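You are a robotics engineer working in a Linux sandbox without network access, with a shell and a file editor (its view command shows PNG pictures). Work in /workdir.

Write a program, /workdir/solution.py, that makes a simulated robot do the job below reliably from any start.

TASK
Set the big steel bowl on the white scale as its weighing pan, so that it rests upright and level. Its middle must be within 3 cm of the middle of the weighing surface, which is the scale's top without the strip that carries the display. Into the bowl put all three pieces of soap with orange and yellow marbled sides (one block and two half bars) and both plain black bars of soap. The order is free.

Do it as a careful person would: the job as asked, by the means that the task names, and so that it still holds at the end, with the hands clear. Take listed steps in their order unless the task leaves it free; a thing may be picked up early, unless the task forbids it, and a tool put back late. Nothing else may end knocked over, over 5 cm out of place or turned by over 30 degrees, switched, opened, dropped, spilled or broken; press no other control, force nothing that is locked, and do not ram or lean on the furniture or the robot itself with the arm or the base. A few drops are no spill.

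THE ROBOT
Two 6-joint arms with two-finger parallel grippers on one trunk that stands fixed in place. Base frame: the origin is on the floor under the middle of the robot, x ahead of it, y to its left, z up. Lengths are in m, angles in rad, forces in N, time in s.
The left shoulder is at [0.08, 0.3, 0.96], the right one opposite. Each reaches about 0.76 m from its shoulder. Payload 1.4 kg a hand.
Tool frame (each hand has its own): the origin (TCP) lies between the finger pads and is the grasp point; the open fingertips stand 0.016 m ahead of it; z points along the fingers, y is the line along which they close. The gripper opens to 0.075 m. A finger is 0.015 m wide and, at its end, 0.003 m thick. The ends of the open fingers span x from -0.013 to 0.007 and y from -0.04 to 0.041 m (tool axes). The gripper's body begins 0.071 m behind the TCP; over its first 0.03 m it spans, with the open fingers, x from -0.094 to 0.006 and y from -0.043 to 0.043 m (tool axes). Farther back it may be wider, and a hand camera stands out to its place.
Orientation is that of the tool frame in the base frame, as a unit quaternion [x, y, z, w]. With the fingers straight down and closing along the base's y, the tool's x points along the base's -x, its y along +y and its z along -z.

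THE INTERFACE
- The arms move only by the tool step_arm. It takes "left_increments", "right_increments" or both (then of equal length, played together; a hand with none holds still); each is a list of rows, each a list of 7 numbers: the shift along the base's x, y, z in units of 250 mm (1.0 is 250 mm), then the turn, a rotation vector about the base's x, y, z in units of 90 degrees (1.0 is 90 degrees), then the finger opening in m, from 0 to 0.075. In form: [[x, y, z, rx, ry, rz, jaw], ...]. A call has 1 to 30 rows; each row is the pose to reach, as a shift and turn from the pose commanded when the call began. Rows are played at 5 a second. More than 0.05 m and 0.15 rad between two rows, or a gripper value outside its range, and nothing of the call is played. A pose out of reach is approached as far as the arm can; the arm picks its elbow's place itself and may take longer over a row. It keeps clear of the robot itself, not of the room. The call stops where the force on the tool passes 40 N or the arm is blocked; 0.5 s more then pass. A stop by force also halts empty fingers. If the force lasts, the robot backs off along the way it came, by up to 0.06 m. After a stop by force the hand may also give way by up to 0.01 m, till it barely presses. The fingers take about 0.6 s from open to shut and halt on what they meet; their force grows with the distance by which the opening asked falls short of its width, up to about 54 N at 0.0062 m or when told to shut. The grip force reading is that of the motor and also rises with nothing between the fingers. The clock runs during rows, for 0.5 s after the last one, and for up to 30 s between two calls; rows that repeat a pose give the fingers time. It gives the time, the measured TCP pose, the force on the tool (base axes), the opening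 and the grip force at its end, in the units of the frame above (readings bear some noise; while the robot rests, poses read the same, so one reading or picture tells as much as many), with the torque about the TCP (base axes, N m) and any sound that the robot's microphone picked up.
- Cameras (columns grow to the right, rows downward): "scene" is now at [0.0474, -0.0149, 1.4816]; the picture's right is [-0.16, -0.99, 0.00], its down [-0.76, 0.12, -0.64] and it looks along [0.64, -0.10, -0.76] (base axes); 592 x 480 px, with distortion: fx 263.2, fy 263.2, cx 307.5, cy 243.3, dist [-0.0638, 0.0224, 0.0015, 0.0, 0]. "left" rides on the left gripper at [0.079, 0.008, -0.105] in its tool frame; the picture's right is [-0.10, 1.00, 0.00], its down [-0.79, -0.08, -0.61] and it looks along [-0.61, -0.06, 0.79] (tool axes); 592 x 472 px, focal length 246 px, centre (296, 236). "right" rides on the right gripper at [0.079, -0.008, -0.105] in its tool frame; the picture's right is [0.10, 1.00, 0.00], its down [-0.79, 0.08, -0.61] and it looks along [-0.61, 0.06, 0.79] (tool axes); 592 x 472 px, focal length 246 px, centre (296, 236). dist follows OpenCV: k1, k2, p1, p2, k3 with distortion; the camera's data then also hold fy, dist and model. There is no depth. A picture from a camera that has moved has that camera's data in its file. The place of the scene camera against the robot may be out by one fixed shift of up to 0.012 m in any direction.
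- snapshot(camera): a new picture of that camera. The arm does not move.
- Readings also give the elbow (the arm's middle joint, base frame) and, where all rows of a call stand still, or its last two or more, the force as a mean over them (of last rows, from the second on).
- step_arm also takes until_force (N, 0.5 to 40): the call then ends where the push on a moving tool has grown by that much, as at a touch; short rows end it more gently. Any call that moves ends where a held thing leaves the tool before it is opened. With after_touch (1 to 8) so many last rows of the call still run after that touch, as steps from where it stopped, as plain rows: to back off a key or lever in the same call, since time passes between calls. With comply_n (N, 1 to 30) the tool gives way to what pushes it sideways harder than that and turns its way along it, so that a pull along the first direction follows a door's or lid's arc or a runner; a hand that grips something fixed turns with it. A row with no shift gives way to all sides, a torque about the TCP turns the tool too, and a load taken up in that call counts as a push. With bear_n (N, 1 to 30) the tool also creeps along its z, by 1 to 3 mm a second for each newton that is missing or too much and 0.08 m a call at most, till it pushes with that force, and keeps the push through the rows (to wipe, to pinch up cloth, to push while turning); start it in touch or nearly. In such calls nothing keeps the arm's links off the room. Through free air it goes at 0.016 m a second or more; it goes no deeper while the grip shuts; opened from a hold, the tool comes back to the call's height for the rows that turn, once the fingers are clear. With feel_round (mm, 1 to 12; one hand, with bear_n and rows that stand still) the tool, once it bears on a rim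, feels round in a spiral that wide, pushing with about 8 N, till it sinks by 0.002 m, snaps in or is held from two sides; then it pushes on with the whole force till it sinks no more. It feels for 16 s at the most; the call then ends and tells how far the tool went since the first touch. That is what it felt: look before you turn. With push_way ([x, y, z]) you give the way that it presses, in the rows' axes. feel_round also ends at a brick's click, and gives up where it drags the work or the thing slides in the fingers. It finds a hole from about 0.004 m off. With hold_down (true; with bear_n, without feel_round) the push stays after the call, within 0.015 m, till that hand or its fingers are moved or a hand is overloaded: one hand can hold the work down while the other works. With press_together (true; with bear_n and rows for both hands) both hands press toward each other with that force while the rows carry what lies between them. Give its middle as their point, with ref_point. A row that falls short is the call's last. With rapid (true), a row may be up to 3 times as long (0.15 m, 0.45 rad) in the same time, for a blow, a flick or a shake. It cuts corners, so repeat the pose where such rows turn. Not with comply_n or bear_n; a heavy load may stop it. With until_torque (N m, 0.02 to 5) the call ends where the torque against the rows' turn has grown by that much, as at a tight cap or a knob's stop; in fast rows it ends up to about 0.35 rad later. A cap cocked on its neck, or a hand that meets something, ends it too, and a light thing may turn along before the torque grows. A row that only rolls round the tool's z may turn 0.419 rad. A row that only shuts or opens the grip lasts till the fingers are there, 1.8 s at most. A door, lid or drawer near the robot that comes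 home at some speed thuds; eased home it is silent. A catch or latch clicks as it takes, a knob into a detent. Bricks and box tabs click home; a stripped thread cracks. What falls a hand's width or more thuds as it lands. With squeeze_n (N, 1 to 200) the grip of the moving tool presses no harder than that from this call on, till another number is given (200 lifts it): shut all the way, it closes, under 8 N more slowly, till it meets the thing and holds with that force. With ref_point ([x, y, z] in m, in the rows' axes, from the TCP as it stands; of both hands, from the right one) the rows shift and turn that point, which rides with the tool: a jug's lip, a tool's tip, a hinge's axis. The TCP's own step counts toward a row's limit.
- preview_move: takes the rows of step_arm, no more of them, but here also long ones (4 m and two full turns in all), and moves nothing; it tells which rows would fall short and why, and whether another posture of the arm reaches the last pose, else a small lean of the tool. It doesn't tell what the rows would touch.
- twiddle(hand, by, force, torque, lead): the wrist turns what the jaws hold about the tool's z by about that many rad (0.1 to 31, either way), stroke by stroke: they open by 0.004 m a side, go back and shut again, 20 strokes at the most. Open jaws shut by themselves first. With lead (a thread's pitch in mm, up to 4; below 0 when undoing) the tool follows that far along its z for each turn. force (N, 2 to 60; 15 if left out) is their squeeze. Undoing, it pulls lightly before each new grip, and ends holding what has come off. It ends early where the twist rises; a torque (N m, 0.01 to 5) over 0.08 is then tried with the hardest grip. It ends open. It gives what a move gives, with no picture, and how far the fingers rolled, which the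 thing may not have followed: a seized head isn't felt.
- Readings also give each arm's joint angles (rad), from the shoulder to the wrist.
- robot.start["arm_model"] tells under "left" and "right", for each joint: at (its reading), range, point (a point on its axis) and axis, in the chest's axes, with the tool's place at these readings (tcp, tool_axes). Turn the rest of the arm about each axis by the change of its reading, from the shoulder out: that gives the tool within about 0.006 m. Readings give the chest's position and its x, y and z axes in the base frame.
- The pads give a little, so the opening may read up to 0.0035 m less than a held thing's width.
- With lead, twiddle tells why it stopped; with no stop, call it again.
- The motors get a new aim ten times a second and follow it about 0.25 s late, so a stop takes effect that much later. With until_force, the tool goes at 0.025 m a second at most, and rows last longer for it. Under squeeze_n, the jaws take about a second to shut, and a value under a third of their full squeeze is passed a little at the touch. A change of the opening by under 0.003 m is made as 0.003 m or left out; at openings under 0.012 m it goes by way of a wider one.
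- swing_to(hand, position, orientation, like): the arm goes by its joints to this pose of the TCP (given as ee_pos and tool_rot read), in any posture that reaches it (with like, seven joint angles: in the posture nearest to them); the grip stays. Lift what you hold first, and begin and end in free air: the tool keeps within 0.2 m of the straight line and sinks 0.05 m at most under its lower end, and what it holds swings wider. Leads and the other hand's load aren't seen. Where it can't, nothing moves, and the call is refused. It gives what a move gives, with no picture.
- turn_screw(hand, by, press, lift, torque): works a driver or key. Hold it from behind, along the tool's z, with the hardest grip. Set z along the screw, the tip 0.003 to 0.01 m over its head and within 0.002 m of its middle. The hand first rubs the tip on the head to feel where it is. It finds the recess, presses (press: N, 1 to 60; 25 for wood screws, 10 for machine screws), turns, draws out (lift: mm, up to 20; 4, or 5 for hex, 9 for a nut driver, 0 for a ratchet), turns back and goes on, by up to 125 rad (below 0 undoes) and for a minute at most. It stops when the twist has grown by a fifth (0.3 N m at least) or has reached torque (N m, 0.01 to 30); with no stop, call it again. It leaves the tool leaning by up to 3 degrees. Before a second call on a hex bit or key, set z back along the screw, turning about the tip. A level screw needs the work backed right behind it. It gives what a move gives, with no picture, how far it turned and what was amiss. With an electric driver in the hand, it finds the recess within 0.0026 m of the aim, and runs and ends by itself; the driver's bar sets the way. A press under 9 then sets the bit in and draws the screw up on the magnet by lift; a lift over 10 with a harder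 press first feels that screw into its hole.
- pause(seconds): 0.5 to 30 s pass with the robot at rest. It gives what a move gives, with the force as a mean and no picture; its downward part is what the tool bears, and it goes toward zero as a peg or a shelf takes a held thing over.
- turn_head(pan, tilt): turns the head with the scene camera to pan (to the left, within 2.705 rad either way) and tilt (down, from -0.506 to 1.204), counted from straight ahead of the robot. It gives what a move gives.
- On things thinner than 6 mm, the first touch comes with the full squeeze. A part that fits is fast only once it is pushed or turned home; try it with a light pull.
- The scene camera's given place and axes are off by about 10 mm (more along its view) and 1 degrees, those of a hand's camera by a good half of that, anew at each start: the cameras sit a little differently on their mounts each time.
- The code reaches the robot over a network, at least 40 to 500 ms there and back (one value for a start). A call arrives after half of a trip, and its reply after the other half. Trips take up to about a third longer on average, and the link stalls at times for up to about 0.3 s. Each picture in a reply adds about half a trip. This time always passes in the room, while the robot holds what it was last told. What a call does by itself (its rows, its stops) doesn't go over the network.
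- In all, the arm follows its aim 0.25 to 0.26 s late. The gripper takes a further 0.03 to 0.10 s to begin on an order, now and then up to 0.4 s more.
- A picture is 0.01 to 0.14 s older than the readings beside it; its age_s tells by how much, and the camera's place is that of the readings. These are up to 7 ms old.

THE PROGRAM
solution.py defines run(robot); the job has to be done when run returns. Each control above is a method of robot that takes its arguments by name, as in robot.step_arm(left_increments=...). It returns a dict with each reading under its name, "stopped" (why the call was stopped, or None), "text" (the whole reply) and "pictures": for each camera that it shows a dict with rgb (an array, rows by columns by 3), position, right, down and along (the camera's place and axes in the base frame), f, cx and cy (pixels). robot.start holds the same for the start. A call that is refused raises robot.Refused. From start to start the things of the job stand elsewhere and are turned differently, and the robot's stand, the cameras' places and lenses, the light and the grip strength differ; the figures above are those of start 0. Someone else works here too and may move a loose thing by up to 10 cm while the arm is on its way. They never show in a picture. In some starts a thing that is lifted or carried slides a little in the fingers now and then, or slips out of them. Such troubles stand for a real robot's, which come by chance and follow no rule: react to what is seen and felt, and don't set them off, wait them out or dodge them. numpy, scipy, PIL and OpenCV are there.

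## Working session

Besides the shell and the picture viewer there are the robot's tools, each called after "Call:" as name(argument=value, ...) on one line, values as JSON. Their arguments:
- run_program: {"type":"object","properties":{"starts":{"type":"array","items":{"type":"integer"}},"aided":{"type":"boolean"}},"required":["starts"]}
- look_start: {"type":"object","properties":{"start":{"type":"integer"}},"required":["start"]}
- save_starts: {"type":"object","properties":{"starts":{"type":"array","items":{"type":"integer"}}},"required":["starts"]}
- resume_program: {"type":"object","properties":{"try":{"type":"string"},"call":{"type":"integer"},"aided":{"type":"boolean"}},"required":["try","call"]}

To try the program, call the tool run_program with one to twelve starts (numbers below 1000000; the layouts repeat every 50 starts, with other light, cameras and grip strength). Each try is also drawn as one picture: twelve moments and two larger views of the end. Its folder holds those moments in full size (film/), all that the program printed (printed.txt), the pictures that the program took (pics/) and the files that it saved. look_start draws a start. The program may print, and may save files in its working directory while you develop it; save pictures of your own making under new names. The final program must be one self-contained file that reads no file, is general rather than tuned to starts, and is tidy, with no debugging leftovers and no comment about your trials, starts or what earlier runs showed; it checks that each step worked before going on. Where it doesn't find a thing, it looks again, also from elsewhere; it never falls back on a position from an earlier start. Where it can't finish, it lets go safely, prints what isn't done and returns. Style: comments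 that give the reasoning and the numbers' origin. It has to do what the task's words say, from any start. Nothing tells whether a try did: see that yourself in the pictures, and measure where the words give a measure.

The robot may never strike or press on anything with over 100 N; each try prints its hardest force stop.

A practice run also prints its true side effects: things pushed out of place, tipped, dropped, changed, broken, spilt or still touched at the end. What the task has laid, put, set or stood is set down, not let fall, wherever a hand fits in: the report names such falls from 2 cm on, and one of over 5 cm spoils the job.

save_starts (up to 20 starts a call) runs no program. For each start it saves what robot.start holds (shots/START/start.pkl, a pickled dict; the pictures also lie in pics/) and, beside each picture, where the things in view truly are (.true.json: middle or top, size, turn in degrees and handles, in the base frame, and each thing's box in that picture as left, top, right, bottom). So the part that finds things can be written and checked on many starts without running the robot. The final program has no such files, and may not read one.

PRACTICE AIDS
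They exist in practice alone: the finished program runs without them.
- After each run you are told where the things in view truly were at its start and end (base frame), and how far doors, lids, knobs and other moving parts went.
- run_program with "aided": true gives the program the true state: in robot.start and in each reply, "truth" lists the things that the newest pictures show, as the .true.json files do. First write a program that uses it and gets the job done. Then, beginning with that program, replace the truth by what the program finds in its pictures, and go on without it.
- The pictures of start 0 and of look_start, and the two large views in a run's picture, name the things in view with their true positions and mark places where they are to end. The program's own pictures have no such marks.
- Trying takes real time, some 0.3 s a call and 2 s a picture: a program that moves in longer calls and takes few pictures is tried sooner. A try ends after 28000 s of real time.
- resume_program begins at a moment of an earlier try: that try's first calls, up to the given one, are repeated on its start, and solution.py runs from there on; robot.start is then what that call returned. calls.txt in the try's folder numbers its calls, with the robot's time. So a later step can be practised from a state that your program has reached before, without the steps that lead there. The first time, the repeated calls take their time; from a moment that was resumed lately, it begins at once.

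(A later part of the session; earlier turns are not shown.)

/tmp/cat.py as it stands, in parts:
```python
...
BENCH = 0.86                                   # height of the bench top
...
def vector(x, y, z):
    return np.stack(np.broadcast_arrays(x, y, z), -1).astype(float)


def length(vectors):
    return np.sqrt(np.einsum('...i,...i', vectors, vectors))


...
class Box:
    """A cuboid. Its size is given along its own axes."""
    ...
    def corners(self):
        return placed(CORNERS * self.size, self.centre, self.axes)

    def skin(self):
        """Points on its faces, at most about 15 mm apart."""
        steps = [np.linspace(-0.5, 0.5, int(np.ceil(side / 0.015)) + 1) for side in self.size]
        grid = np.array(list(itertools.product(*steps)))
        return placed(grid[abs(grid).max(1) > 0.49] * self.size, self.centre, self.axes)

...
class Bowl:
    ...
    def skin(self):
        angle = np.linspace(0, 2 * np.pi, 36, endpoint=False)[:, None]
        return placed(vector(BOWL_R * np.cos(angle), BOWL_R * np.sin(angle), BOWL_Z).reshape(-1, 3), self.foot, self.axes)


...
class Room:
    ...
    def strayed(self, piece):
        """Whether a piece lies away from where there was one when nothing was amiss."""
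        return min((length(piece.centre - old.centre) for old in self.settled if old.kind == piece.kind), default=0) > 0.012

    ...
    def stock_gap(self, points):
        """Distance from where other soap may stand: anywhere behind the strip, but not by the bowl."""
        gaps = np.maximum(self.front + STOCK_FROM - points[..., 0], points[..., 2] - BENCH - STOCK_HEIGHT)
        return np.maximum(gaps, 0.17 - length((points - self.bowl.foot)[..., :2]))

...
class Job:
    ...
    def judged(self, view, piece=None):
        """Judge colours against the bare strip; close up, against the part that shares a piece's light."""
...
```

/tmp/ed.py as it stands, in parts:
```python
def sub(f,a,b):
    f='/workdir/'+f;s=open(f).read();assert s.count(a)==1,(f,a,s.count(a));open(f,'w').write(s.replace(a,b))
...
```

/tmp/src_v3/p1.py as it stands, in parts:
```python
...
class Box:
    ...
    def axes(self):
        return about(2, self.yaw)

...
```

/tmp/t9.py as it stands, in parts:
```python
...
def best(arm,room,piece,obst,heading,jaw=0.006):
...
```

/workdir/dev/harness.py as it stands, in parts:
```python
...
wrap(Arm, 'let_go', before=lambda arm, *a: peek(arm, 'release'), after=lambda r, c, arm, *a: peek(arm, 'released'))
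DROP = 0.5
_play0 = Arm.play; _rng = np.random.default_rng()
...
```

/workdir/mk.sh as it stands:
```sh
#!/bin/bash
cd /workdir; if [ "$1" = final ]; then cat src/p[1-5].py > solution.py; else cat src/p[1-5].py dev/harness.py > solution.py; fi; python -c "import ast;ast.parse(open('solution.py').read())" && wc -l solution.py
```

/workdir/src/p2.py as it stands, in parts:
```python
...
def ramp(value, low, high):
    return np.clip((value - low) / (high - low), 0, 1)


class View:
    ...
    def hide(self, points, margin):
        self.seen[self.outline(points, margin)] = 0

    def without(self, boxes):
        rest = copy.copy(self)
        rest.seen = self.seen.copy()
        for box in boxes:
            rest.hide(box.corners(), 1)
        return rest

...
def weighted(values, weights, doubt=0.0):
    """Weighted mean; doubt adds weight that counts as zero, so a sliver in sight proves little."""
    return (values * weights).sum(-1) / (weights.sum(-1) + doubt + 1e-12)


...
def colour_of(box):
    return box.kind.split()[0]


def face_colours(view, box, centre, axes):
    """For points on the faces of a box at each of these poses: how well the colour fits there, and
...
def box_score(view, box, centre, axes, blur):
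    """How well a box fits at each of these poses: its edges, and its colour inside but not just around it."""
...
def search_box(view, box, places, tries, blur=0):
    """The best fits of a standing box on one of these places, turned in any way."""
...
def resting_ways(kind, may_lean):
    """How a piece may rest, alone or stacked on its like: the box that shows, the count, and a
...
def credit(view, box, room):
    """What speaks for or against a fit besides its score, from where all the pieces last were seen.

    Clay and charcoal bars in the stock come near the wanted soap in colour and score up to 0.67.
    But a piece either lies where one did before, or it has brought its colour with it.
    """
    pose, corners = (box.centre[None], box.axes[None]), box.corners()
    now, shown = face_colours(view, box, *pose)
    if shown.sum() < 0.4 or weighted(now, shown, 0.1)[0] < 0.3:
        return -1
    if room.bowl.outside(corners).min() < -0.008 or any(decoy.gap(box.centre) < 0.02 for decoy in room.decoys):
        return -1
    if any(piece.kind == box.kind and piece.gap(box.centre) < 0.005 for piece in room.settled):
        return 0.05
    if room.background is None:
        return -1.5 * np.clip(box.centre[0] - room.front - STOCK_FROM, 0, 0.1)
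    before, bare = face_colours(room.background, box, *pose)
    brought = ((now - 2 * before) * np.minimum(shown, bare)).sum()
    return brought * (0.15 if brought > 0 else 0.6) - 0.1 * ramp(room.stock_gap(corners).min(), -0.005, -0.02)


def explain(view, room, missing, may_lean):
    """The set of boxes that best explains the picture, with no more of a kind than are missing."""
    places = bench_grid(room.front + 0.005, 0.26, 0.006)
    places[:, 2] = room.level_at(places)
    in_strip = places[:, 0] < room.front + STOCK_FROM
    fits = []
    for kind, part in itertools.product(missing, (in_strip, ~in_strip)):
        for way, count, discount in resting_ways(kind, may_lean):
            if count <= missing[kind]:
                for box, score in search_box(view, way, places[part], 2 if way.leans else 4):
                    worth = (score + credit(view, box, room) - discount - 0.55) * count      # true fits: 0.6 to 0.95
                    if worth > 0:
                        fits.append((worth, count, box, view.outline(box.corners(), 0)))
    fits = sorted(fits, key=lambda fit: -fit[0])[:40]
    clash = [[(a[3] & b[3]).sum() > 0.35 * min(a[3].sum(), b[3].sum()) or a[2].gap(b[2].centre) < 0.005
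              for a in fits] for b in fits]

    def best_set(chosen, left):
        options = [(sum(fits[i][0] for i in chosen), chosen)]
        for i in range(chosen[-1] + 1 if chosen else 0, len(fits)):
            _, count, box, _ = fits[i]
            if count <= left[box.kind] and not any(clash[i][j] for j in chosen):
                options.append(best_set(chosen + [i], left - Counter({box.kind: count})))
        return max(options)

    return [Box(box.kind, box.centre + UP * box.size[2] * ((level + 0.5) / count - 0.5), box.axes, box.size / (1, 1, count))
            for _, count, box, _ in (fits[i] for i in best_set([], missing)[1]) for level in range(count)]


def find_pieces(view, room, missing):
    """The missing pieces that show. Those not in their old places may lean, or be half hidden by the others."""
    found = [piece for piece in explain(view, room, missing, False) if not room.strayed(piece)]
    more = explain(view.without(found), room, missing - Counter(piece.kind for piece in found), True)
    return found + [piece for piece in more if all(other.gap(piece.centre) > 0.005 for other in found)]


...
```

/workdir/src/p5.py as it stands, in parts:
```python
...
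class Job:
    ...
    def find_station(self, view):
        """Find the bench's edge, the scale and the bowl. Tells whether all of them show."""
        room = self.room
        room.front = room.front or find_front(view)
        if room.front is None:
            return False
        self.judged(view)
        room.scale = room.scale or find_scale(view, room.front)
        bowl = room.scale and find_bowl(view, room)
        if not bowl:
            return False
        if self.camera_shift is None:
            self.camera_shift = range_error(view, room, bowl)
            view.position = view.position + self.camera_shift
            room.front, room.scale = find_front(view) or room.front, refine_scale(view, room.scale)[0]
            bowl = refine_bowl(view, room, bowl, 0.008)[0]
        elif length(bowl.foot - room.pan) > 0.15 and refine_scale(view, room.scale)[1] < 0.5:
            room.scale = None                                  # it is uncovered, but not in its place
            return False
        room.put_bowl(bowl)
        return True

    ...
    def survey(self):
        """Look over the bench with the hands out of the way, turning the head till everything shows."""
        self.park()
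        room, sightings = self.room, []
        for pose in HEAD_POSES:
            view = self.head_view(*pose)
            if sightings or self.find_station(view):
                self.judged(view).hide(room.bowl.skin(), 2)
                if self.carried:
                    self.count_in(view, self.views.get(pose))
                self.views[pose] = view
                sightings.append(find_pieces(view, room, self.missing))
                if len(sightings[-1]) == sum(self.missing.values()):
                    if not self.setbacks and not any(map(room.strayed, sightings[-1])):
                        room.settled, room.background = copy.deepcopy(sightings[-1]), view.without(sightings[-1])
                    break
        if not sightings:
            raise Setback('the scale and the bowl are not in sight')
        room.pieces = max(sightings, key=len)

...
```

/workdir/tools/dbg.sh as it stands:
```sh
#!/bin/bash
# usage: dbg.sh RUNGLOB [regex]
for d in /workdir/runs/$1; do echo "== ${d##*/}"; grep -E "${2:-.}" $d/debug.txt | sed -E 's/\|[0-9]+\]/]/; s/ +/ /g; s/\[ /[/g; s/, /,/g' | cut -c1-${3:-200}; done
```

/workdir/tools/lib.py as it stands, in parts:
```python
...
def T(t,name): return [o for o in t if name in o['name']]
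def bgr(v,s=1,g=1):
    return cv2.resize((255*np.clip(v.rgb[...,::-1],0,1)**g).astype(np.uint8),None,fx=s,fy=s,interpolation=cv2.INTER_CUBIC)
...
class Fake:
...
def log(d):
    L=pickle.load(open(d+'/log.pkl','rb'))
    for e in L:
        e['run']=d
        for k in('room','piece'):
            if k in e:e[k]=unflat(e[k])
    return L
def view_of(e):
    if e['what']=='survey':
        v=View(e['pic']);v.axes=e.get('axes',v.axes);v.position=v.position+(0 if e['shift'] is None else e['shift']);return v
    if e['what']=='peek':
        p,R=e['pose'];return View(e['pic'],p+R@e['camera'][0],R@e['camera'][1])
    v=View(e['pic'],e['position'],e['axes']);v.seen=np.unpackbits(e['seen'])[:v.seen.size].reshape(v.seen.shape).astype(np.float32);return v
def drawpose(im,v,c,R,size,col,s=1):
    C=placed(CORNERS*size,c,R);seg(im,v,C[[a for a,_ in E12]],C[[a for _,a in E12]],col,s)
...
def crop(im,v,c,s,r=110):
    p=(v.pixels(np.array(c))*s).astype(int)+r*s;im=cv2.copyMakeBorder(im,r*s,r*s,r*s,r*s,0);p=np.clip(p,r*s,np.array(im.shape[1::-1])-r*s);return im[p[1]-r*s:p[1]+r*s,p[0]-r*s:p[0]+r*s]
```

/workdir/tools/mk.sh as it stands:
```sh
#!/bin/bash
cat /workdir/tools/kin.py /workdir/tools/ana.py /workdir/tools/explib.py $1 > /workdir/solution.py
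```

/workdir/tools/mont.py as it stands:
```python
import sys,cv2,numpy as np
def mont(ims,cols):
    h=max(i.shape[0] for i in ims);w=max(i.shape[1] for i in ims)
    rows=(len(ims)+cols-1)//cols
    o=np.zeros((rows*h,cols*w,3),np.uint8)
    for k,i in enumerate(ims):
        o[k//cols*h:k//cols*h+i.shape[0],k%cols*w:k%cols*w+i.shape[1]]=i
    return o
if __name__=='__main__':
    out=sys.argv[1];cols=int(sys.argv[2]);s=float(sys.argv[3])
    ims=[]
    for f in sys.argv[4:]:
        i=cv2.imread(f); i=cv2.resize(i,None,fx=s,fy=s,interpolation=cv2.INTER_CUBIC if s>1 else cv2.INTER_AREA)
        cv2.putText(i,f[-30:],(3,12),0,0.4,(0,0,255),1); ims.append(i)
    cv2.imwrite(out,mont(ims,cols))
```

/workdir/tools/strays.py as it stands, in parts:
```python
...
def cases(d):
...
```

View /workdir/view/a.png

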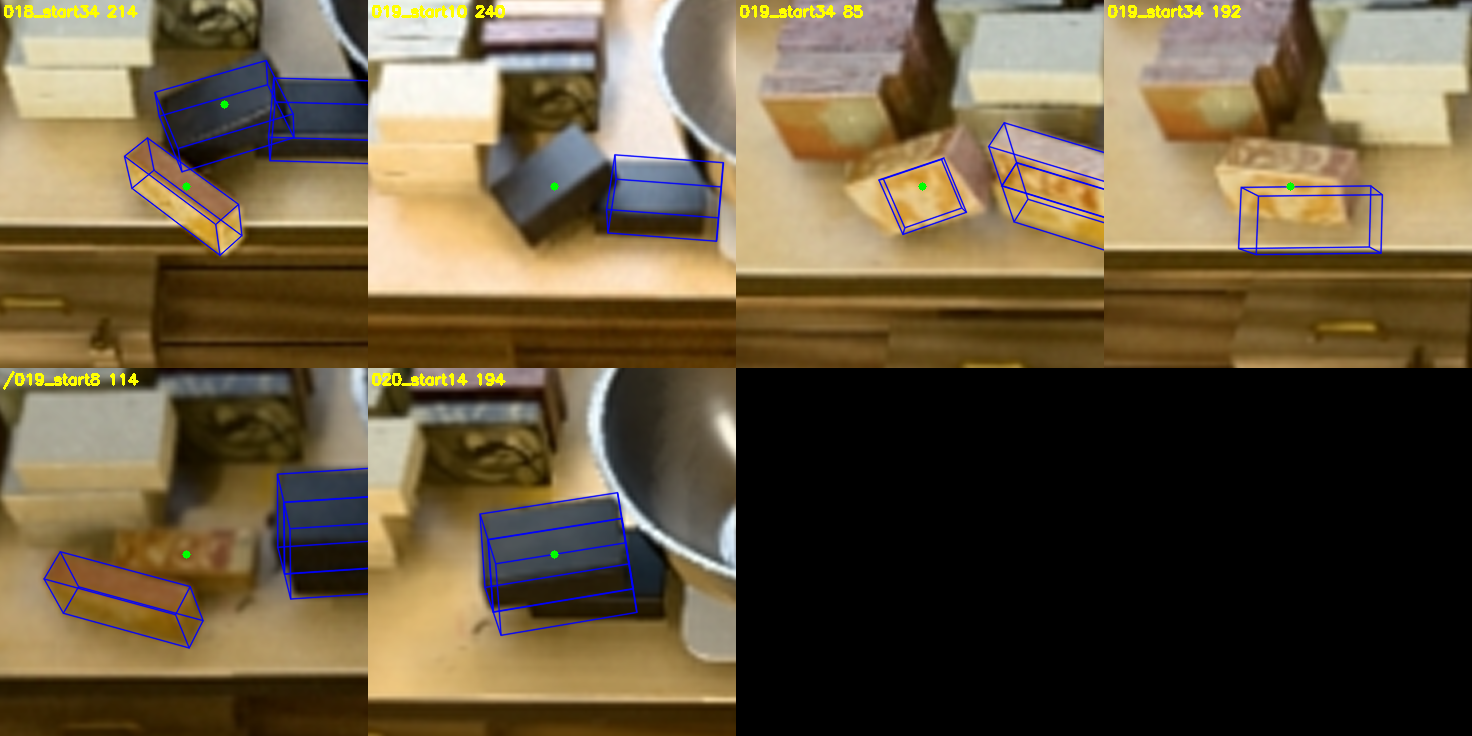

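```bash
cd /workdir; cat > /tmp/b6.py <<'EOF'
exec(open('/workdir/tools/strays.py').read().split('def one')[0])
job=Job(Fake(0))
for a in sys.argv[1:]:
    run,c=a.split(':');ref,e,th,stray,miss=[x for x in cases('/workdir/runs/'+run) if x[1]['call']==int(c)][0]
    job.room=ref['room'];v0=job.judged(view_of(ref));v0.hide(ref['room'].bowl.skin(),2);v0=v0.without(ref['room'].pieces)
    r=job.room=e['room'];r.background,r.settled,r.decoys=v0,ref['room'].pieces,[]
    v=job.judged(view_of(e));v.hide(r.bowl.skin(),2);k,c0,o=stray[-1]
    v=v.without([p for p in explain(v,r,miss,False) if not r.strayed(p)])
    x,y=np.mgrid[-.02:.021:.005,-.02:.021:.005].reshape(2,-1);pl=vector(c0[0]+x,c0[1]+y,BENCH);out=[]
    for way,n,disc in resting_ways(k,True):
        if n==1:
            for b,s in search_box(v,way,pl,1):
                now,sh=face_colours(v,b,b.centre[None],b.axes[None]);bf,ba=face_colours(v0,b,b.centre[None],b.axes[None])
                out.append((s,'s %.2f disc %.2f cred %.2f err %.0f lean %.0f size %s col %.2f shown %.2f before %.2f bare %.2f stock %.0f'%(s,disc,credit(v,b,r),1000*length(b.centre-c0),np.degrees(np.arccos(b.axes[2,2])),b.size,(now*sh).sum(),sh.sum(),(bf*ba).sum(),ba.sum(),1000*r.stock_gap(b.corners()).min())))
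    print(a,*[o[1] for o in sorted(out)[::-1][:3]],sep='\n  ')
EOF
python /tmp/b6.py 019_start10:240 019_start34:192 019_start8:114 019_start34:85
```

```text
019_start10:240
  s 0.60 disc 0.08 cred 0.02 err 4 lean 22 size [0.088 0.058 0.027] col 1.00 shown 1.00 before 0.00 bare 0.82 stock -21
  s 0.51 disc 0.00 cred 0.01 err 25 lean 0 size [0.088 0.058 0.027] col 0.95 shown 1.00 before 0.00 bare 0.77 stock -26
  s 0.51 disc 0.08 cred 0.11 err 19 lean 22 size [0.088 0.027 0.058] col 1.00 shown 1.00 before 0.00 bare 0.73 stock 2
019_start34:192
  s 0.62 disc 0.08 cred 0.10 err 43 lean 29 size [0.088 0.042 0.035] col 0.70 shown 1.00 before 0.00 bare 0.98 stock 61
  s 0.56 disc 0.03 cred 0.08 err 28 lean 0 size [0.088 0.042 0.035] col 0.53 shown 1.00 before 0.00 bare 0.98 stock 55
  s 0.54 disc 0.05 cred 0.08 err 32 lean 0 size [0.088 0.035 0.042] col 0.51 shown 1.00 before 0.00 bare 0.99 stock 62
019_start8:114
  s 0.55 disc 0.02 cred 0.03 err 13 lean 0 size [0.089 0.037 0.022] col 0.52 shown 0.73 before 0.00 bare 0.36 stock 3
  s 0.55 disc 0.08 cred 0.01 err 13 lean 29 size [0.089 0.022 0.037] col 0.58 shown 0.94 before 0.00 bare 0.38 stock 3
  s 0.53 disc 0.08 cred 0.02 err 25 lean 22 size [0.089 0.037 0.022] col 0.52 shown 0.79 before 0.03 bare 0.38 stock 4
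019_start34:85
  s 0.64 disc 0.08 cred 0.11 err 15 lean 45 size [0.088 0.042 0.035] col 0.80 shown 1.00 before 0.01 bare 1.00 stock 16
  s 0.57 disc 0.08 cred 0.10 err 17 lean 45 size [0.088 0.035 0.042] col 0.76 shown 1.00 before 0.03 bare 0.95 stock 17
  s 0.57 disc 0.08 cred 0.06 err 7 lean 22 size [0.088 0.035 0.042] col 0.67 shown 0.99 before 0.07 bare 0.77 stock 24
```

```bash
cd /workdir; cat > /tmp/e1.py <<'EOF'
exec(open('/tmp/ed.py').read())
sub('src/p2.py',"- 0.1 * ramp(room.stock_gap(corners).min(), -0.005, -0.02)","- 0.06 * ramp(room.stock_gap(corners).min(), -0.005, -0.02)")
sub('src/p2.py',"""                    worth = (score + credit(view, box, room) - discount - 0.55) * count      # true fits: 0.6 to 0.95
""","""                    worth = (score + credit(view, box, room) - discount - 0.52) * count      # true fits: 0.55 to 1.1
""")
sub('src/p2.py','''    found = [piece for piece in explain(view''','''    # The bowl mirrors the soap, and the bench's edge would pass for the edge of a piece.
    view = view.without([Box('edge', (room.front, 0, BENCH), np.eye(3), (0.004, 1, 0))])
    view.hide(room.bowl.skin(), 2)
    found = [piece for piece in explain(view''')
sub('src/p5.py',"                self.judged(view).hide(room.bowl.skin(), 2)\n","                self.judged(view)\n")
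sub('src/p5.py',"view.without(sightings[-1])","view.without(sightings[-1])")
EOF
export OMP_NUM_THREADS=1 OPENBLAS_NUM_THREADS=1; python /tmp/e1.py; python tools/strays.py '01[89]_*' '02[012]_*' | grep -v '^ok'
```

```text
marbled block err/score [[1.81, 2.86, 7.03, 13.61, 15.25], [0.51, 0.53, 0.64, 0.64, 0.64]]
marbled half bar err/score [[0.77, 1.19, 6.26, 10.68, 14.19], [0.6, 0.61, 0.71, 0.75, 0.79]]
black bar err/score [[1.5, 2.28, 4.51, 11.73, 25.08], [0.57, 0.61, 0.7, 0.9, 1.05]]
BAD 018_start34 214 29s half[-102,231,879] t0 e8 lack[-36,207,892] t24 e19 lack[-26,141,873] t0 e15
BAD 019_start10 67 23s  FALSE ed b[-26,433,906]
BAD 019_start10 157 38s half[-80,353,879] t0 e0 FALSE ed b[-26,432,906]
BAD 019_start10 209 21s  FALSE ed b[-26,432,906]
BAD 019_start10 240 34s lack[-30,216,890] t19 e4 FALSE ed b[-26,432,906]
BAD 019_start10 365 21s  FALSE ed b[-8,441,887]
BAD 019_start34 85 25s ed b[-66,382,897] t65 e15
BAD 020_start14 194 15s lack[-29,167,900] t0 e2 lack[-26,141,873] t0 e25
```

```bash
cd /workdir; export OMP_NUM_THREADS=1 OPENBLAS_NUM_THREADS=1; NOMINAL=1 python tools/strays.py '02[012]_*' | grep -v '^ok'
```

```text
marbled block err/score [[1.84, 2.6, 4.2, 8.44, 9.1], [0.61, 0.72, 0.81, 0.88, 0.92]]
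marbled half bar err/score [[0.51, 0.77, 1.84, 3.05, 4.19], [0.63, 0.69, 0.75, 0.79, 0.87]]
black bar err/score [[0.8, 2.64, 4.25, 6.46, 8.42], [0.54, 0.6, 0.68, 1.02, 1.11]]
```

```bash
cd /workdir; cat > /tmp/b3.py <<'EOF'
exec(open('/workdir/tools/lib.py').read())
job=Job(Fake(0));rows=[]
for d in sorted(glob.glob('/workdir/runs/'+sys.argv[1])):
    for e in log(d):
        if e['what']!='sight_piece' or colour_of(e['piece'])!='marbled' or not e['fits']:continue
        job.room=e['room'];p=e['piece'];v=job.judged(view_of(e),p);best=[]
        for pv,sc,tu,sh,(ax,size) in e['fits']:
            b=Box(p.kind,pv+sh,ax,size);best.append((box_score(v,b,b.centre[None],ax[None],0)[0],sc,weighted(*face_colours(v,b,b.centre[None],ax[None]),.1)[0]))
        true=[o for o in T(e['truth'],'marbled') if length(np.array(o['centre'])-p.centre)<.05]
        rows.append((bool(true),d[-7:],e['call'],*max(best)))
for t in(True,False):
    X=np.array([r[3:] for r in rows if r[0]==t]);print(t,len(X));print(np.percentile(X,[0,2,10,50,90,100],axis=0).round(2).T)
print([(r[0],r[1][-2:],r[2],*np.round(r[3::2],2).tolist()) for r in rows if (not r[0] and r[3]>.55) or (r[0] and r[3]<.65)])
EOF
python /tmp/b3.py '02[12]_*'; sed -i 's/^DROP = 0.5$/DROP = 0/' dev/harness.py; ./mk.sh
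```

```text
True 109
[[0.49 0.54 0.67 0.78 0.88 0.97]
 [0.43 0.58 0.68 0.8  0.9  0.98]
 [0.27 0.39 0.58 0.75 0.89 0.91]]
False 20
[[0.22 0.23 0.27 0.71 0.8  0.84]
 [0.26 0.27 0.32 0.72 0.84 0.85]
 [0.08 0.1  0.16 0.44 0.81 0.84]]
[(True, '27', 86, 0.49, 0.38), (True, '27', 88, 0.52, 0.51), (True, '30', 107, 0.57, 0.57), (True, '30', 110, 0.55, 0.59), (True, '30', 113, 0.55, 0.59), (False, '31', 99, 0.75, 0.46), (False, '31', 114, 0.77, 0.48), (False, '31', 116, 0.74, 0.45), (False, '31', 119, 0.71, 0.47), (False, '31', 123, 0.69, 0.43), (False, '31', 326, 0.8, 0.81), (False, '31', 335, 0.78, 0.81), (False, '31', 344, 0.84, 0.84), (False, '31', 354, 0.71, 0.37), (False, '31', 363, 0.8, 0.77), (False, '31', 372, 0.8, 0.76), (False, '31', 381, 0.78, 0.69), (True, '32', 223, 0.54, 0.61), (True, '32', 225, 0.56, 0.52), (True, '32', 228, 0.58, 0.5), (True, '35', 51, 0.62, 0.27)]
1693 solution.py
```

```bash
cd /workdir; cat > /tmp/b7.py <<'EOF'
exec(open('/workdir/tools/lib.py').read())
job=Job(Fake(0));ims=[]
for a in sys.argv[1:]:
    run,calls=a.split(':');L=log('/workdir/runs/'+run)
    for c in calls.split(','):
        e=[e for e in L if e['call']==int(c) and e['what']=='sight_piece'][0];r=job.room=e['room'];p=e['piece'];v=job.judged(view_of(e),p)
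        im=bgr(v,1);m=(np.dstack([v.colours['swirled'],v.colours['marbled'],v.colours['crust']])*255).astype(np.uint8).copy()
        pv,sc,tu,sh,(ax,size)=max(e['fits'],key=lambda f:f[1]);drawpose(m,v,pv+sh,ax,size,(255,255,255))
        ims+=[crop(im,v,p.centre,1,120),crop(m,v,p.centre,1,120)]
cv2.imwrite('/workdir/view/a.png',mont(ims,6))
EOF
python /tmp/b7.py 021_start30:107,113 021_start27:86,88 022_start35:51 022_start31:116
```

```text
(no output)
```

View /workdir/view/a.png

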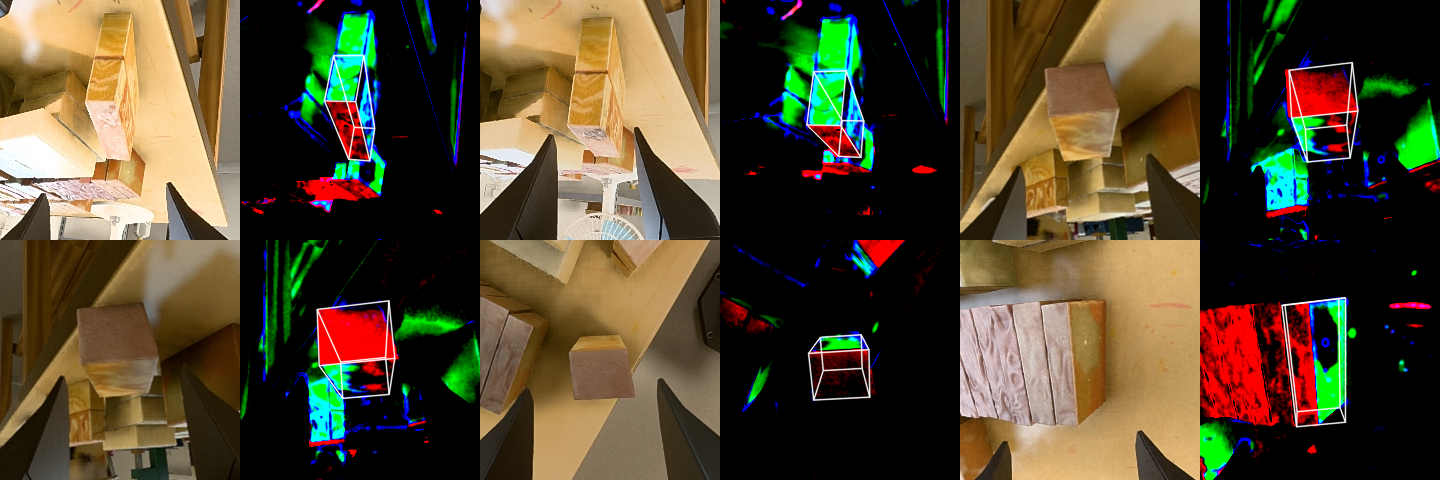

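Call:
run_program(starts=[26,27,33,34,36], aided=true)

```text
start 26: the program ran to its end; ended at 731 s after 462 calls; force stops 0; side effects: none; picture: runs/023_start26/film.png
truly, at the start (base frame, m): steel mixing bowl middle [0.64, -0.26, 0.922], turned -90.0 degrees; kitchen scale pan top [0.612, -0.03, 0.878], turned 90.0 degrees; marbled soap half bar middle [0.546, 0.26, 0.916], turned -90.0 degrees; marbled soap half bar middle [0.545, 0.259, 0.879], turned -90.0 degrees; marbled soap bar middle [0.546, 0.368, 0.904], turned 145.0 degrees; tar soap bar middle [0.59, 0.117, 0.9], turned -90.0 degrees; tar soap bar middle [0.586, 0.111, 0.873], turned -90.0 degrees; plain soap bar middle [0.627, 0.29, 0.9], turned -90.0 degrees; plain soap bar middle [0.627, 0.291, 0.873], turned -90.0 degrees; plain soap bar middle [0.629, 0.273, 0.929], turned -90.0 degrees; clay soap bar middle [0.608, 0.414, 0.893], turned -90.0 degrees; clay soap bar middle [0.63, 0.414, 0.893], turned -90.0 degrees; rose soap bar middle [0.652, 0.415, 0.893], turned -90.0 degrees; sage soap bar middle [0.695, 0.31, 0.893], turned -90.0 degrees; charcoal soap bar middle [0.679, 0.199, 0.893], turned -90.0 degrees; rose soap bar middle [0.695, 0.414, 0.892], turned -90.0 degrees
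truly, at the end (base frame, m): steel mixing bowl middle [0.607, -0.02, 0.94], turned -84.0 degrees; marbled soap half bar middle [0.597, 0.021, 0.906], turned -143.0 degrees; marbled soap half bar middle [0.611, -0.067, 0.917], turned -142.0 degrees; tar soap bar middle [0.596, -0.016, 0.931], turned 11.0 degrees; tar soap bar middle [0.598, -0.039, 0.959], turned -37.0 degrees; clay soap bar middle [0.608, 0.414, 0.893], turned -90.0 degrees; clay soap bar middle [0.63, 0.414, 0.893], turned -90.0 degrees; rose soap bar middle [0.652, 0.415, 0.893], turned -90.0 degrees
truly, parts that move: press lever turns from 0 (shut) to 90 (open) degrees: -0 at the start, -0 to -0 on the way, -0 at the end; press ram slides from 0 (shut) to 38 (open) mm: -0 at the start, -0 to -0 on the way, -0 at the end; kitchen scale tare button slides from 0 (shut) to 2 (open) mm: -0 at the start, -0 to -0 on the way, -0 at the end
Looking again, because the fingers shut to 0 mm instead of 35 mm.
Looking again, because the marbled half bar is not where it was seen.
Looking again, because the load slipped out of the fingers.
Looking again, because the bowl is not where it was seen.
The bowl stands on the scale with all five pieces of soap in it.

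start 27: the program ran to its end; ended at 492 s after 318 calls; force stops 0; side effects: marbled soap bar was let fall 2 cm into its place; picture: runs/023_start27/film.png
truly, at the start (base frame, m): steel mixing bowl middle [0.59, -0.31, 0.922], turned -90.0 degrees; kitchen scale pan top [0.562, -0.08, 0.878], turned 90.0 degrees; marbled soap half bar middle [0.496, 0.21, 0.916], turned -90.0 degrees; marbled soap half bar middle [0.495, 0.209, 0.879], turned -90.0 degrees; marbled soap bar middle [0.487, 0.336, 0.904], turned -80.0 degrees; tar soap bar middle [0.54, 0.067, 0.9], turned -90.0 degrees; tar soap bar middle [0.536, 0.061, 0.873], turned -90.0 degrees; clay soap bar middle [0.558, 0.364, 0.893], turned -90.0 degrees; plain soap bar middle [0.577, 0.241, 0.873], turned -90.0 degrees; plain soap bar middle [0.577, 0.24, 0.9], turned -90.0 degrees; clay soap bar middle [0.58, 0.364, 0.893], turned -90.0 degrees; plain soap bar middle [0.579, 0.223, 0.929], turned -90.0 degrees; rose soap bar middle [0.602, 0.365, 0.893], turned -90.0 degrees; rose soap bar middle [0.622, 0.364, 0.892], turned -90.0 degrees; sage soap bar middle [0.645, 0.26, 0.893], turned -90.0 degrees; rose soap bar middle [0.645, 0.364, 0.892], turned -90.0 degrees
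truly, at the end (base frame, m): steel mixing bowl middle [0.569, -0.076, 0.94], turned -90.0 degrees; marbled soap half bar middle [0.549, -0.098, 0.905], turned 161.0 degrees; marbled soap half bar middle [0.585, -0.039, 0.916], turned 164.0 degrees; marbled soap bar middle [0.57, -0.071, 0.901], turned -127.0 degrees; tar soap bar middle [0.559, -0.067, 0.944], turned -37.0 degrees; tar soap bar middle [0.567, -0.053, 0.974], turned -38.0 degrees; clay soap bar middle [0.576, 0.364, 0.893], turned -92.0 degrees; clay soap bar middle [0.597, 0.364, 0.893], turned -92.0 degrees; rose soap bar middle [0.619, 0.365, 0.893], turned -92.0 degrees
truly, parts that move: press lever turns from 0 (shut) to 90 (open) degrees: -0 at the start, -0 to -0 on the way, -0 at the end; press ram slides from 0 (shut) to 38 (open) mm: -0 at the start, -0 to -0 on the way, -0 at the end; kitchen scale tare button slides from 0 (shut) to 2 (open) mm: -0 at the start, -0 to -0 on the way, -0 at the end
Looking again, because the load slipped out of the fingers.
The bowl stands on the scale with all five pieces of soap in it.

start 33: the program ran to its end; ended at 525 s after 284 calls; force stops 0; side effects: none; picture: runs/023_start33/film.png
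truly, at the start (base frame, m): steel mixing bowl middle [0.579, -0.359, 0.922], turned -10.0 degrees; kitchen scale pan top [0.562, -0.08, 0.878], turned 90.0 degrees; marbled soap half bar middle [0.496, 0.21, 0.916], turned -90.0 degrees; marbled soap half bar middle [0.495, 0.209, 0.879], turned -90.0 degrees; marbled soap bar middle [0.481, 0.366, 0.904], turned 114.0 degrees; tar soap bar middle [0.54, 0.067, 0.9], turned -90.0 degrees; tar soap bar middle [0.536, 0.061, 0.873], turned -90.0 degrees; clay soap bar middle [0.558, 0.364, 0.893], turned -90.0 degrees; plain soap bar middle [0.577, 0.241, 0.873], turned -90.0 degrees; plain soap bar middle [0.577, 0.24, 0.9], turned -90.0 degrees; clay soap bar middle [0.58, 0.364, 0.893], turned -90.0 degrees; plain soap bar middle [0.579, 0.223, 0.929], turned -90.0 degrees; rose soap bar middle [0.602, 0.365, 0.893], turned -90.0 degrees; rose soap bar middle [0.622, 0.364, 0.892], turned -90.0 degrees; sage soap bar middle [0.645, 0.26, 0.893], turned -90.0 degrees; rose soap bar middle [0.645, 0.364, 0.892], turned -90.0 degrees
truly, at the end (base frame, m): steel mixing bowl middle [0.563, -0.077, 0.94], turned -12.0 degrees; marbled soap half bar middle [0.546, -0.094, 0.9], turned 153.0 degrees; marbled soap half bar middle [0.588, -0.038, 0.918], turned 155.0 degrees; marbled soap bar middle [0.57, -0.071, 0.901], turned -135.0 degrees; tar soap bar middle [0.554, -0.079, 0.931], turned -37.0 degrees; tar soap bar middle [0.559, -0.062, 0.958], turned -39.0 degrees; clay soap bar middle [0.558, 0.364, 0.893], turned -90.0 degrees; clay soap bar middle [0.58, 0.364, 0.893], turned -90.0 degrees; rose soap bar middle [0.602, 0.365, 0.893], turned -90.0 degrees; rose soap bar middle [0.622, 0.364, 0.892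], turned -90.0 degrees
truly, parts that move: press lever turns from 0 (shut) to 90 (open) degrees: -0 at the start, -0 to -0 on the way, -0 at the end; press ram slides from 0 (shut) to 38 (open) mm: -0 at the start, -0 to -0 on the way, -0 at the end; kitchen scale tare button slides from 0 (shut) to 2 (open) mm: -0 at the start, -0 to -0 on the way, -0 at the end
The bowl stands on the scale with all five pieces of soap in it.

start 34: the program ran to its end; ended at 1621 s after 476 calls; force stops 0; side effects: honey soap on the floor; honey soap was dropped, not set down; marbled soap half bar was let fall 89 cm into its place; picture: runs/023_start34/film.png
truly, at the start (base frame, m): steel mixing bowl middle [0.641, -0.394, 0.922], turned -89.0 degrees; kitchen scale pan top [0.612, -0.13, 0.878], turned 90.0 degrees; marbled soap half bar middle [0.546, 0.16, 0.916], turned -90.0 degrees; marbled soap half bar middle [0.545, 0.159, 0.879], turned -90.0 degrees; marbled soap bar middle [0.538, 0.314, 0.904], turned -138.0 degrees; tar soap bar middle [0.59, 0.017, 0.9], turned -90.0 degrees; tar soap bar middle [0.586, 0.011, 0.873], turned -90.0 degrees; clay soap bar middle [0.608, 0.314, 0.893], turned -90.0 degrees; clay soap bar middle [0.63, 0.314, 0.893], turned -90.0 degrees; plain soap bar middle [0.627, 0.191, 0.873], turned -90.0 degrees; plain soap bar middle [0.627, 0.19, 0.9], turned -90.0 degrees; rose soap bar middle [0.652, 0.315, 0.893], turned -90.0 degrees; plain soap bar middle [0.629, 0.173, 0.929], turned -90.0 degrees; rose soap bar middle [0.672, 0.314, 0.892], turned -90.0 degrees; rose soap bar middle [0.695, 0.314, 0.892], turned -90.0 degrees; sage soap bar middle [0.695, 0.21, 0.893], turned -90.0 degrees
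truly, at the end (base frame, m): steel mixing bowl middle [0.603, -0.122, 0.94], turned -76.0 degrees; marbled soap half bar middle [0.63, -0.106, 0.907], turned 128.0 degrees; marbled soap half bar middle [0.352, -0.007, 0.019], turned -140.0 degrees; marbled soap bar middle [0.596, -0.124, 0.901], turned -167.0 degrees; tar soap bar middle [0.593, -0.125, 0.934], turned -42.0 degrees; tar soap bar middle [0.583, -0.107, 0.961], turned -40.0 degrees
truly, parts that move: press lever turns from 0 (shut) to 90 (open) degrees: -0 at the start, -0 to -0 on the way, -0 at the end; press ram slides from 0 (shut) to 38 (open) mm: -0 at the start, -0 to -0 on the way, -0 at the end; kitchen scale tare button slides from 0 (shut) to 2 (open) mm: -0 at the start, -0 to -0 on the way, -0 at the end; desk fan vanes turns from 0 (shut) to 180 (open) degrees: 0 at the start, 0 to 0 on the way, 0 at the end; desk fan speed dial turns from 0 (shut) to 120 (open) degrees: 0 at the start, 0 to 0 on the way, 0 at the end
Looking again, because the load slipped out of the fingers.
Looking again, because other soap was taken for the marbled half bar.
Looking again, because no more of the soap is in sight.
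Looking again, because no more of the soap is in sight.
Looking again, because no more of the soap is in sight.
Looking again, because something is in the hand's way.
Looking again, because something is in the hand's way.
Looking again, because something is in the hand's way.
Not done: 1 of the marbled half bar pieces not known to be in the bowl.

start 36: the program ran to its end; ended at 525 s after 307 calls; force stops 0; side effects: none; picture: runs/023_start36/film.png
truly, at the start (base frame, m): steel mixing bowl middle [0.573, -0.456, 0.922], turned -173.0 degrees; kitchen scale pan top [0.562, -0.13, 0.878], turned 90.0 degrees; marbled soap half bar middle [0.496, 0.16, 0.916], turned -90.0 degrees; marbled soap half bar middle [0.495, 0.159, 0.879], turned -90.0 degrees; marbled soap bar middle [0.499, 0.328, 0.904], turned 17.0 degrees; tar soap bar middle [0.54, 0.017, 0.9], turned -90.0 degrees; tar soap bar middle [0.536, 0.011, 0.873], turned -90.0 degrees; clay soap bar middle [0.558, 0.314, 0.893], turned -90.0 degrees; clay soap bar middle [0.58, 0.314, 0.893], turned -90.0 degrees; plain soap bar middle [0.577, 0.191, 0.873], turned -90.0 degrees; plain soap bar middle [0.577, 0.19, 0.9], turned -90.0 degrees; rose soap bar middle [0.602, 0.315, 0.893], turned -90.0 degrees; plain soap bar middle [0.579, 0.173, 0.929], turned -90.0 degrees; rose soap bar middle [0.622, 0.314, 0.892], turned -90.0 degrees; rose soap bar middle [0.645, 0.314, 0.892], turned -90.0 degrees; sage soap bar middle [0.645, 0.21, 0.893], turned -90.0 degrees
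truly, at the end (base frame, m): steel mixing bowl middle [0.556, -0.12, 0.94], turned -167.0 degrees; marbled soap half bar middle [0.54, -0.164, 0.909], turned 148.0 degrees; marbled soap half bar middle [0.574, -0.1, 0.906], turned 158.0 degrees; marbled soap bar middle [0.55, -0.121, 0.904], turned -131.0 degrees; tar soap bar middle [0.555, -0.112, 0.94], turned -46.0 degrees; tar soap bar middle [0.544, -0.115, 0.967], turned -43.0 degrees; clay soap bar middle [0.558, 0.314, 0.893], turned -90.0 degrees; clay soap bar middle [0.58, 0.314, 0.893], turned -90.0 degrees; rose soap bar middle [0.602, 0.315, 0.893], turned -90.0 degrees; rose soap bar middle [0.622, 0.314, 0.892], turned -90.0 degrees
truly, parts that move: press lever turns from 0 (shut) to 90 (open) degrees: -0 at the start, -0 to -0 on the way, -0 at the end; press ram slides from 0 (shut) to 38 (open) mm: -0 at the start, -0 to -0 on the way, -0 at the end; kitchen scale tare button slides from 0 (shut) to 2 (open) mm: -0 at the start, -0 to -0 on the way, -0 at the end
Looking again, because the marbled block is not where it was seen.
The bowl stands on the scale with all five pieces of soap in it.
```

```bash
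cd /workdir; tools/dbg.sh '023_start26' 'SETBACK|SURVEY|GRIP|piece|took|lift|bowl 0|truth' 170 | cut -c1-170 | head -64
```

```text
== 023_start26
[4] SURVEY pan [595 -22 878] yaw -0.1 front -113 pile 0 bowl [25 -232 -18] lack[-21,142,874]91/27 lack[-21,142,900]91/27 half[-66,287,879]71/37 half[-66,287,916]71/37 ed 
[4] truth steb[640,-260,922](-90,0) kit [612,-30,878](90,None) marh[546,260,916](-90,0) marh[545,259,879](-90,0) marb[546,368,904](145,0) tarr[590,117,900](-90,0) tarr[58
[12] bowl 0.49[18 -3 0]1 err [-17 1 5] [1. -1.2 -0.5]
[15] bowl 0.51[3 -1 0]1 err [-19 2 6] [1.1 -1.2 -1. ]
[20] took 14
[21] peek took ('ste',[639,-256,924],-90.0,2)
[64] SURVEY pile 0 bowl [-3 7 0] lack[-20,141,874]97/27 lack[-20,141,900]97/27 half[-66,287,879]71/37 half[-66,287,916]71/37 ed b[-65,395,904]4/88
[64] truth steb[611,-23,940](-90,0) kit [612,-30,878](90,None) marh[546,260,916](-90,0) marh[545,259,879](-90,0) marb[546,368,904](145,0) tarr[590,117,900](-90,0) tarr[58
[64] GRIP marbled block rel [-2 0 30] p[528 374 934] head 4 tilt 40 bank 0 w 35 63 at [-65 395 904] 4 0.0 back [-0.407 -0.03 0.913] cost 0.062
[67] piece 0.86[-8 -4 -6]2 0.77[14 -8 3]-8 err [12 5 13] [0.9 -3.3 0.5]
[69] piece 0.79[5 -6 12]-11 err [7 11 4] [1. -3.4 1.1]
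[72] piece 0.83[-3 8 -5]4 err [9 4 10] [1.2 -3.9 0.9]
[75] piece 0.85[-1 1 0]1 err [9 3 11] [1.2 -4. 0.8]
[80] SETBACK the fingers shut to 0 mm instead of 35 mm ['transfer','pick','take'] [[530,375,934],[250,-500,1105]]
[84] SURVEY pile 0 bowl [-3 7 0] lack[-20,144,874]91/27 lack[-20,144,900]91/27 half[-66,287,879]71/37 half[-66,287,916]71/37 ed b[-46,416,904]57/88
[84] truth steb[611,-23,940](-90,0) kit [612,-30,878](90,None) marh[546,260,916](-90,0) marh[545,259,879](-90,0) marb[563,387,904](121,0) tarr[590,117,900](-90,0) tarr[58
[84] GRIP marbled block rel [-3 2 31] p[547 396 935] head -23 tilt 45 bank 0 w 42 70 at [-46 416 904] 57 0.0 back [-0.44 0.185 0.879] cost 0.084
[87] piece 0.84[20 -6 9]2 0.93[-7 6 -9]2/64 0.93[-9 3 -9]-4/64 err [-11 12 4] [1.8 -3.6 0.8]
[90] piece 0.95[1 3 1]6 err [-12 10 5] [1.5 -3.7 0.8]
[93] piece 0.91[2 -1 -2]1 err [-12 10 6] [1.4 -3.6 1. ]
[96] took 44
[97] peek took ('mar',[565,385,905],127.0,0)
[97] lift [-8 0 40] from edge 59
[102] bowl 0.45[32 3 3]0 err [-25 2 12] [-1.7 -3.8 1.1]
[105] bowl 0.50[3 2 4]0 err [-28 1 11] [-1.5 -3.8 1.1]
[133] SURVEY pile 1 bowl [-10 11 0] lack[-20,144,874]91/27 lack[-20,144,900]91/27 half[-67,287,879]71/37 half[-67,287,916]71/37
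[133] GRIP marbled half bar rel [-8 -24 4] p[521 241 920] head 67 tilt 40 bank -4 w 22 50 at [-67 287 916] 71 0.0 back [-0.218 -0.352 0.91 ] cost 0.067
[136] piece 0.75[26 3 -4]1 err [6 4 3] [-0.6 -4.1 0.5]
[136] SETBACK the marbled half bar is not where it was seen ['transfer','pick','sight_piece','accept'] [[505,220,1008],[250,-500,1105]]
[140] SURVEY pile 1 bowl [-10 11 0] lack[-20,144,874]91/27 lack[-20,144,900]91/27 half[-66,287,879]71/37 half[-66,287,916]71/37
[140] truth steb[602,-19,940](-91,0) marh[546,260,916](-90,0) marh[545,259,879](-90,0) marb[600,-19,901](-71,90) tarr[590,117,900](-90,0) tarr[586,111,873](-90,0)
[140] GRIP marbled half bar rel [-8 -24 4] p[521 241 920] head 67 tilt 40 bank -4 w 22 50 at [-66 287 916] 71 0.0 back [-0.214 -0.349 0.912] cost 0.066
[143] piece 0.74[25 2 -4]1 0.70[-9 -8 7]-8/66 0.69[-7 -13 8]-1/41 err [-16 7 3] [-0.4 -3.8 0.3]
[145] piece 0.78[6 9 -2]0 err [-18 4 4] [-0.3 -3.9 0.2]
[148] piece 0.76[-2 1 2]-2 err [-17 4 2] [-0.1 -3.8 0.2]
[152] piece 0.71[2 5 -4]3 err [-17 3 4] [-0.1 -3.9 0.3]
[156] took 22
[157] peek took ('mar',[548,260,916],-93.0,4)
[157] lift [8 16 40] from edge 55
[158] SETBACK the load slipped out of the fingers ['transfer','pick','lift','move','_dropplay','play'] [[528,259,952],[250,-500,1105]]
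[162] SURVEY pile 1 bowl [-10 11 0] lack[-20,144,874]91/27 lack[-20,144,900]91/27 half[-65,292,879]69/37 half[-65,292,916]69/37
[162] truth steb[602,-19,940](-91,0) marh[552,277,915](-95,0) marh[546,259,879](-90,0) marb[600,-19,901](-71,90) tarr[590,117,900](-90,0) tarr[586,111,873](-90,0)
[162] GRIP marbled half bar rel [-9 -24 4] p[522 246 920] head 66 tilt 40 bank -4 w 22 50 at [-65 292 916] 69 0.0 back [-0.213 -0.346 0.914] cost 0.068
[165] piece 0.76[21 16 -5]-4 0.83[7 -1 -15]-2/61 0.81[-1 -1 11]-1/47 err [-22 -6 5] [-0.2 -3.7 0.5]
[168] piece 0.74[4 8 -4]0 err [-23 -9 6] [0. -3.7 0.4]
[172] piece 0.71[2 6 -2]-1 err [-24 -11 7] [0.2 -3.8 0.6]
[177] took 22
[178] peek took ('mar',[554,276,916],-99.0,4)
[178] lift [8 0 40] from edge 58
[182] bowl 0.44[16 1 0]2 err [-19 1 9] [-1.3 -3.2 0.9]
[185] bowl 0.48[4 1 1]0 err [-22 0 9] [-1.2 -3.3 0.8]
[211] SURVEY pile 2 bowl [-10 11 0] lack[-20,144,874]91/27 lack[-20,144,900]91/27 half[-64,288,878]71/37
[211] GRIP marbled half bar rel [-8 -24 5] p[523 242 883] head 71 tilt 41 bank -6 w 22 50 at [-64 288 878] 71 0.0 back [-0.226 -0.352 0.909] cost 0.079
[214] piece 0.86[7 -3 2]-1 0.51[14 -2 -2]-2 err [-17 5 4] [-0.2 -3.7 0.3]
[216] piece 0.84[-1 -1 1]0 err [-16 6 4] [-0.3 -3.7 0.6]
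[219] piece 0.82[-1 2 0]-1 err [-15 4 4] [-0.3 -3.8 0.5]
[224] took 21
[225] peek took ('mar',[548,259,880],-91.0,6)
[225] lift [8 0 40] from edge 56
[230] bowl 0.52[12 -3 10]-2 err [-24 5 -1] [-0.7 -2.5 1. ]
[233] bowl 0.56[1 3 -10]2 err [-23 3 7] [-0.9 -2.9 1. ]
[263] SURVEY pile 3 bowl [-7 11 0] lack[-19,142,874]97/27 lack[-19,142,900]97/27
[263] GRIP black bar rel [-3 25 10] p[572 145 910] head -78 tilt 52 bank 1 w 58 75 at [-19 142 900] 97 0.0 back [-0.121 0.517 0.847] cost 0.084
```

```bash
cd /workdir; tools/dbg.sh '023_start34' 'SETBACK|GRIP|took|lift|!!|truth' 170 | head -24;  tools/dbg.sh '023_start27' 'SETBACK|GRIP|took|lift|!!|truth|piece' 170 | sed -n 4,24p
```

```text
== 023_start34
[4] truth steb[641,-394,922](-89,0) kit [612,-130,878](90,None) marh[546,160,916](-90,0) marh[545,159,879](-90,0) marb[538,314,904](-138,0) tarr[590,17,900](-90,0) tarr[5
[18] took 13
[19] peek took ('ste',[640,-388,924],-89.0,2)
[57] truth steb[600,-119,940](-72,0) kit [612,-130,878](90,None) marh[546,160,916](-90,0) marh[545,159,879](-90,0) marb[538,314,904](-138,0) tarr[590,17,900](-90,0) tarr[
[57] GRIP marbled block rel [-2 1 30] p[528 318 934] head -22 tilt 40 bank 0 w 35 63 at [-70 445 904] 157 0.0 back [-0.377 0.154 0.913] cost 0.064
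[68] took 35
[69] peek took ('mar',[539,314,905],-137.0,0)
[69] lift [12 0 40] from edge 56
[102] GRIP marbled half bar rel [-8 -24 5] p[527 137 920] head 61 tilt 41 bank -9 w 22 50 at [-64 289 916] 70 0.0 back [-0.322 -0.282 0.904] cost 0.100
[117] took 22
[118] peek took ('mar',[551,158,918],-97.0,10)
[118] lift [8 4 40] from edge 57
[148] GRIP marbled half bar rel [-8 -24 5] p[528 138 883] head 66 tilt 41 bank -9 w 22 50 at [-63 290 878] 71 0.0 back [-0.285 -0.301 0.91 ] cost 0.097
[163] took 21
[164] peek took ('mar',[548,158,881],-93.0,9)
[164] lift [8 0 40] from edge 58
[166] !! stopped in row 9 (left hand): the held thing left the tool; the commanded pose is now the measured one ['stopped in row 9 (left hand): the held thing left the to
[166] SETBACK the load slipped out of the fingers ['transfer','lay','travel','_dropplay','play'] [[527,78,1011],[253,-500,1106]]
[167] !! None ['heard: thud']
[176] truth steb[599,-119,940](-72,0) marh[627,-99,908](132,9) marh[352,-7,19](-140,0) marb[594,-121,901](-164,90) tarr[590,17,900](-90,0) tarr[586,11,873](-90,0)
[176] GRIP black bar rel [0 25 9] p[578 39 910] head -77 tilt 52 bank 0 w 58 75 at [-21 143 900] 90 0.0 back [-0.117 0.522 0.845] cost 0.102
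[180] GRIP black bar rel [0 25 10] p[582 48 910] head -76 tilt 49 bank 3 w 58 75 at [-18 151 900] 89 0.0 back [-0.126 0.339 0.932] cost 0.106
[195] took 60
[19] peek took ('ste',[587,-307,923],-89.0,1)
[61] truth steb[570,-76,940](-90,0) kit [562,-80,878](90,None) marh[496,210,916](-90,0) marh[495,209,879](-90,0) marb[487,336,904](-80,0) tarr[540,68,900](-89,0) tarr[536
[61] GRIP marbled block rel [0 0 30] p[484 343 934] head 126 tilt 14 bank 0 w 42 70 at [-72 420 904] 35 0.0 back [-0.088 0.121 0.989] cost 0.036
[64] piece 0.87[0 -8 -3]1 0.70[-5 -8 -4]1 err [-2 7 1] [-2.5 0.6 0.1]
[66] piece 0.84[0 0 -2]-2 err [-2 7 1] [-2.7 0.9 -0.2]
[68] piece 0.82[1 -1 5]1 err [-3 8 -1] [-2.8 1.4 -0.2]
[72] took 43
[73] peek took ('mar',[488,336,905],-80.0,0)
[73] lift [16 0 40] from edge 57
[75] !! stopped in row 5 (left hand): the held thing left the tool; the commanded pose is now the measured one ['stopped in row 5 (left hand): the held thing left the too
[75] SETBACK the load slipped out of the fingers ['transfer','lay','travel','_dropplay','play'] [[499,323,998],[252,-502,1106]]
[79] truth steb[570,-76,940](-90,0) kit [562,-80,878](90,None) marh[496,210,916](-90,0) marh[495,209,879](-90,0) marb[526,347,879](180,90) tarr[540,68,900](-89,0) tarr[53
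[79] GRIP marbled block rel [-1 25 8] p[522 379 885] head -82 tilt 41 bank 10 w 42 56 at [-34 430 878] 91 0.0 back [-0.213 0.388 0.897] cost 0.107
[83] piece 0.45[-3 -1 -6]-1 0.59[5 -13 -8]-5/38 0.57[3 -7 -3]7/38 err [1 3 2] [-3. 0.5 0.4]
[85] piece 0.44[3 -2 -2]5 err [-1 4 3] [-3.2 0.5 0.6]
[89] piece 0.43[0 0 2]-5 err [-1 5 1] [-3.2 0.6 0.4]
[100] took 44
[101] peek took ('mar',[525,342,882],-176.0,90)
[101] lift [-24 0 40] from edge 57
[133] GRIP marbled half bar rel [-7 -24 4] p[485 190 920] head 72 tilt 41 bank -7 w 22 50 at [-64 291 916] 73 0.0 back [-0.226 -0.356 0.906] cost 0.066
[136] piece 0.94[2 -1 -5]-3 err [-5 13 -5] [-0.6 4. 0.1]
```

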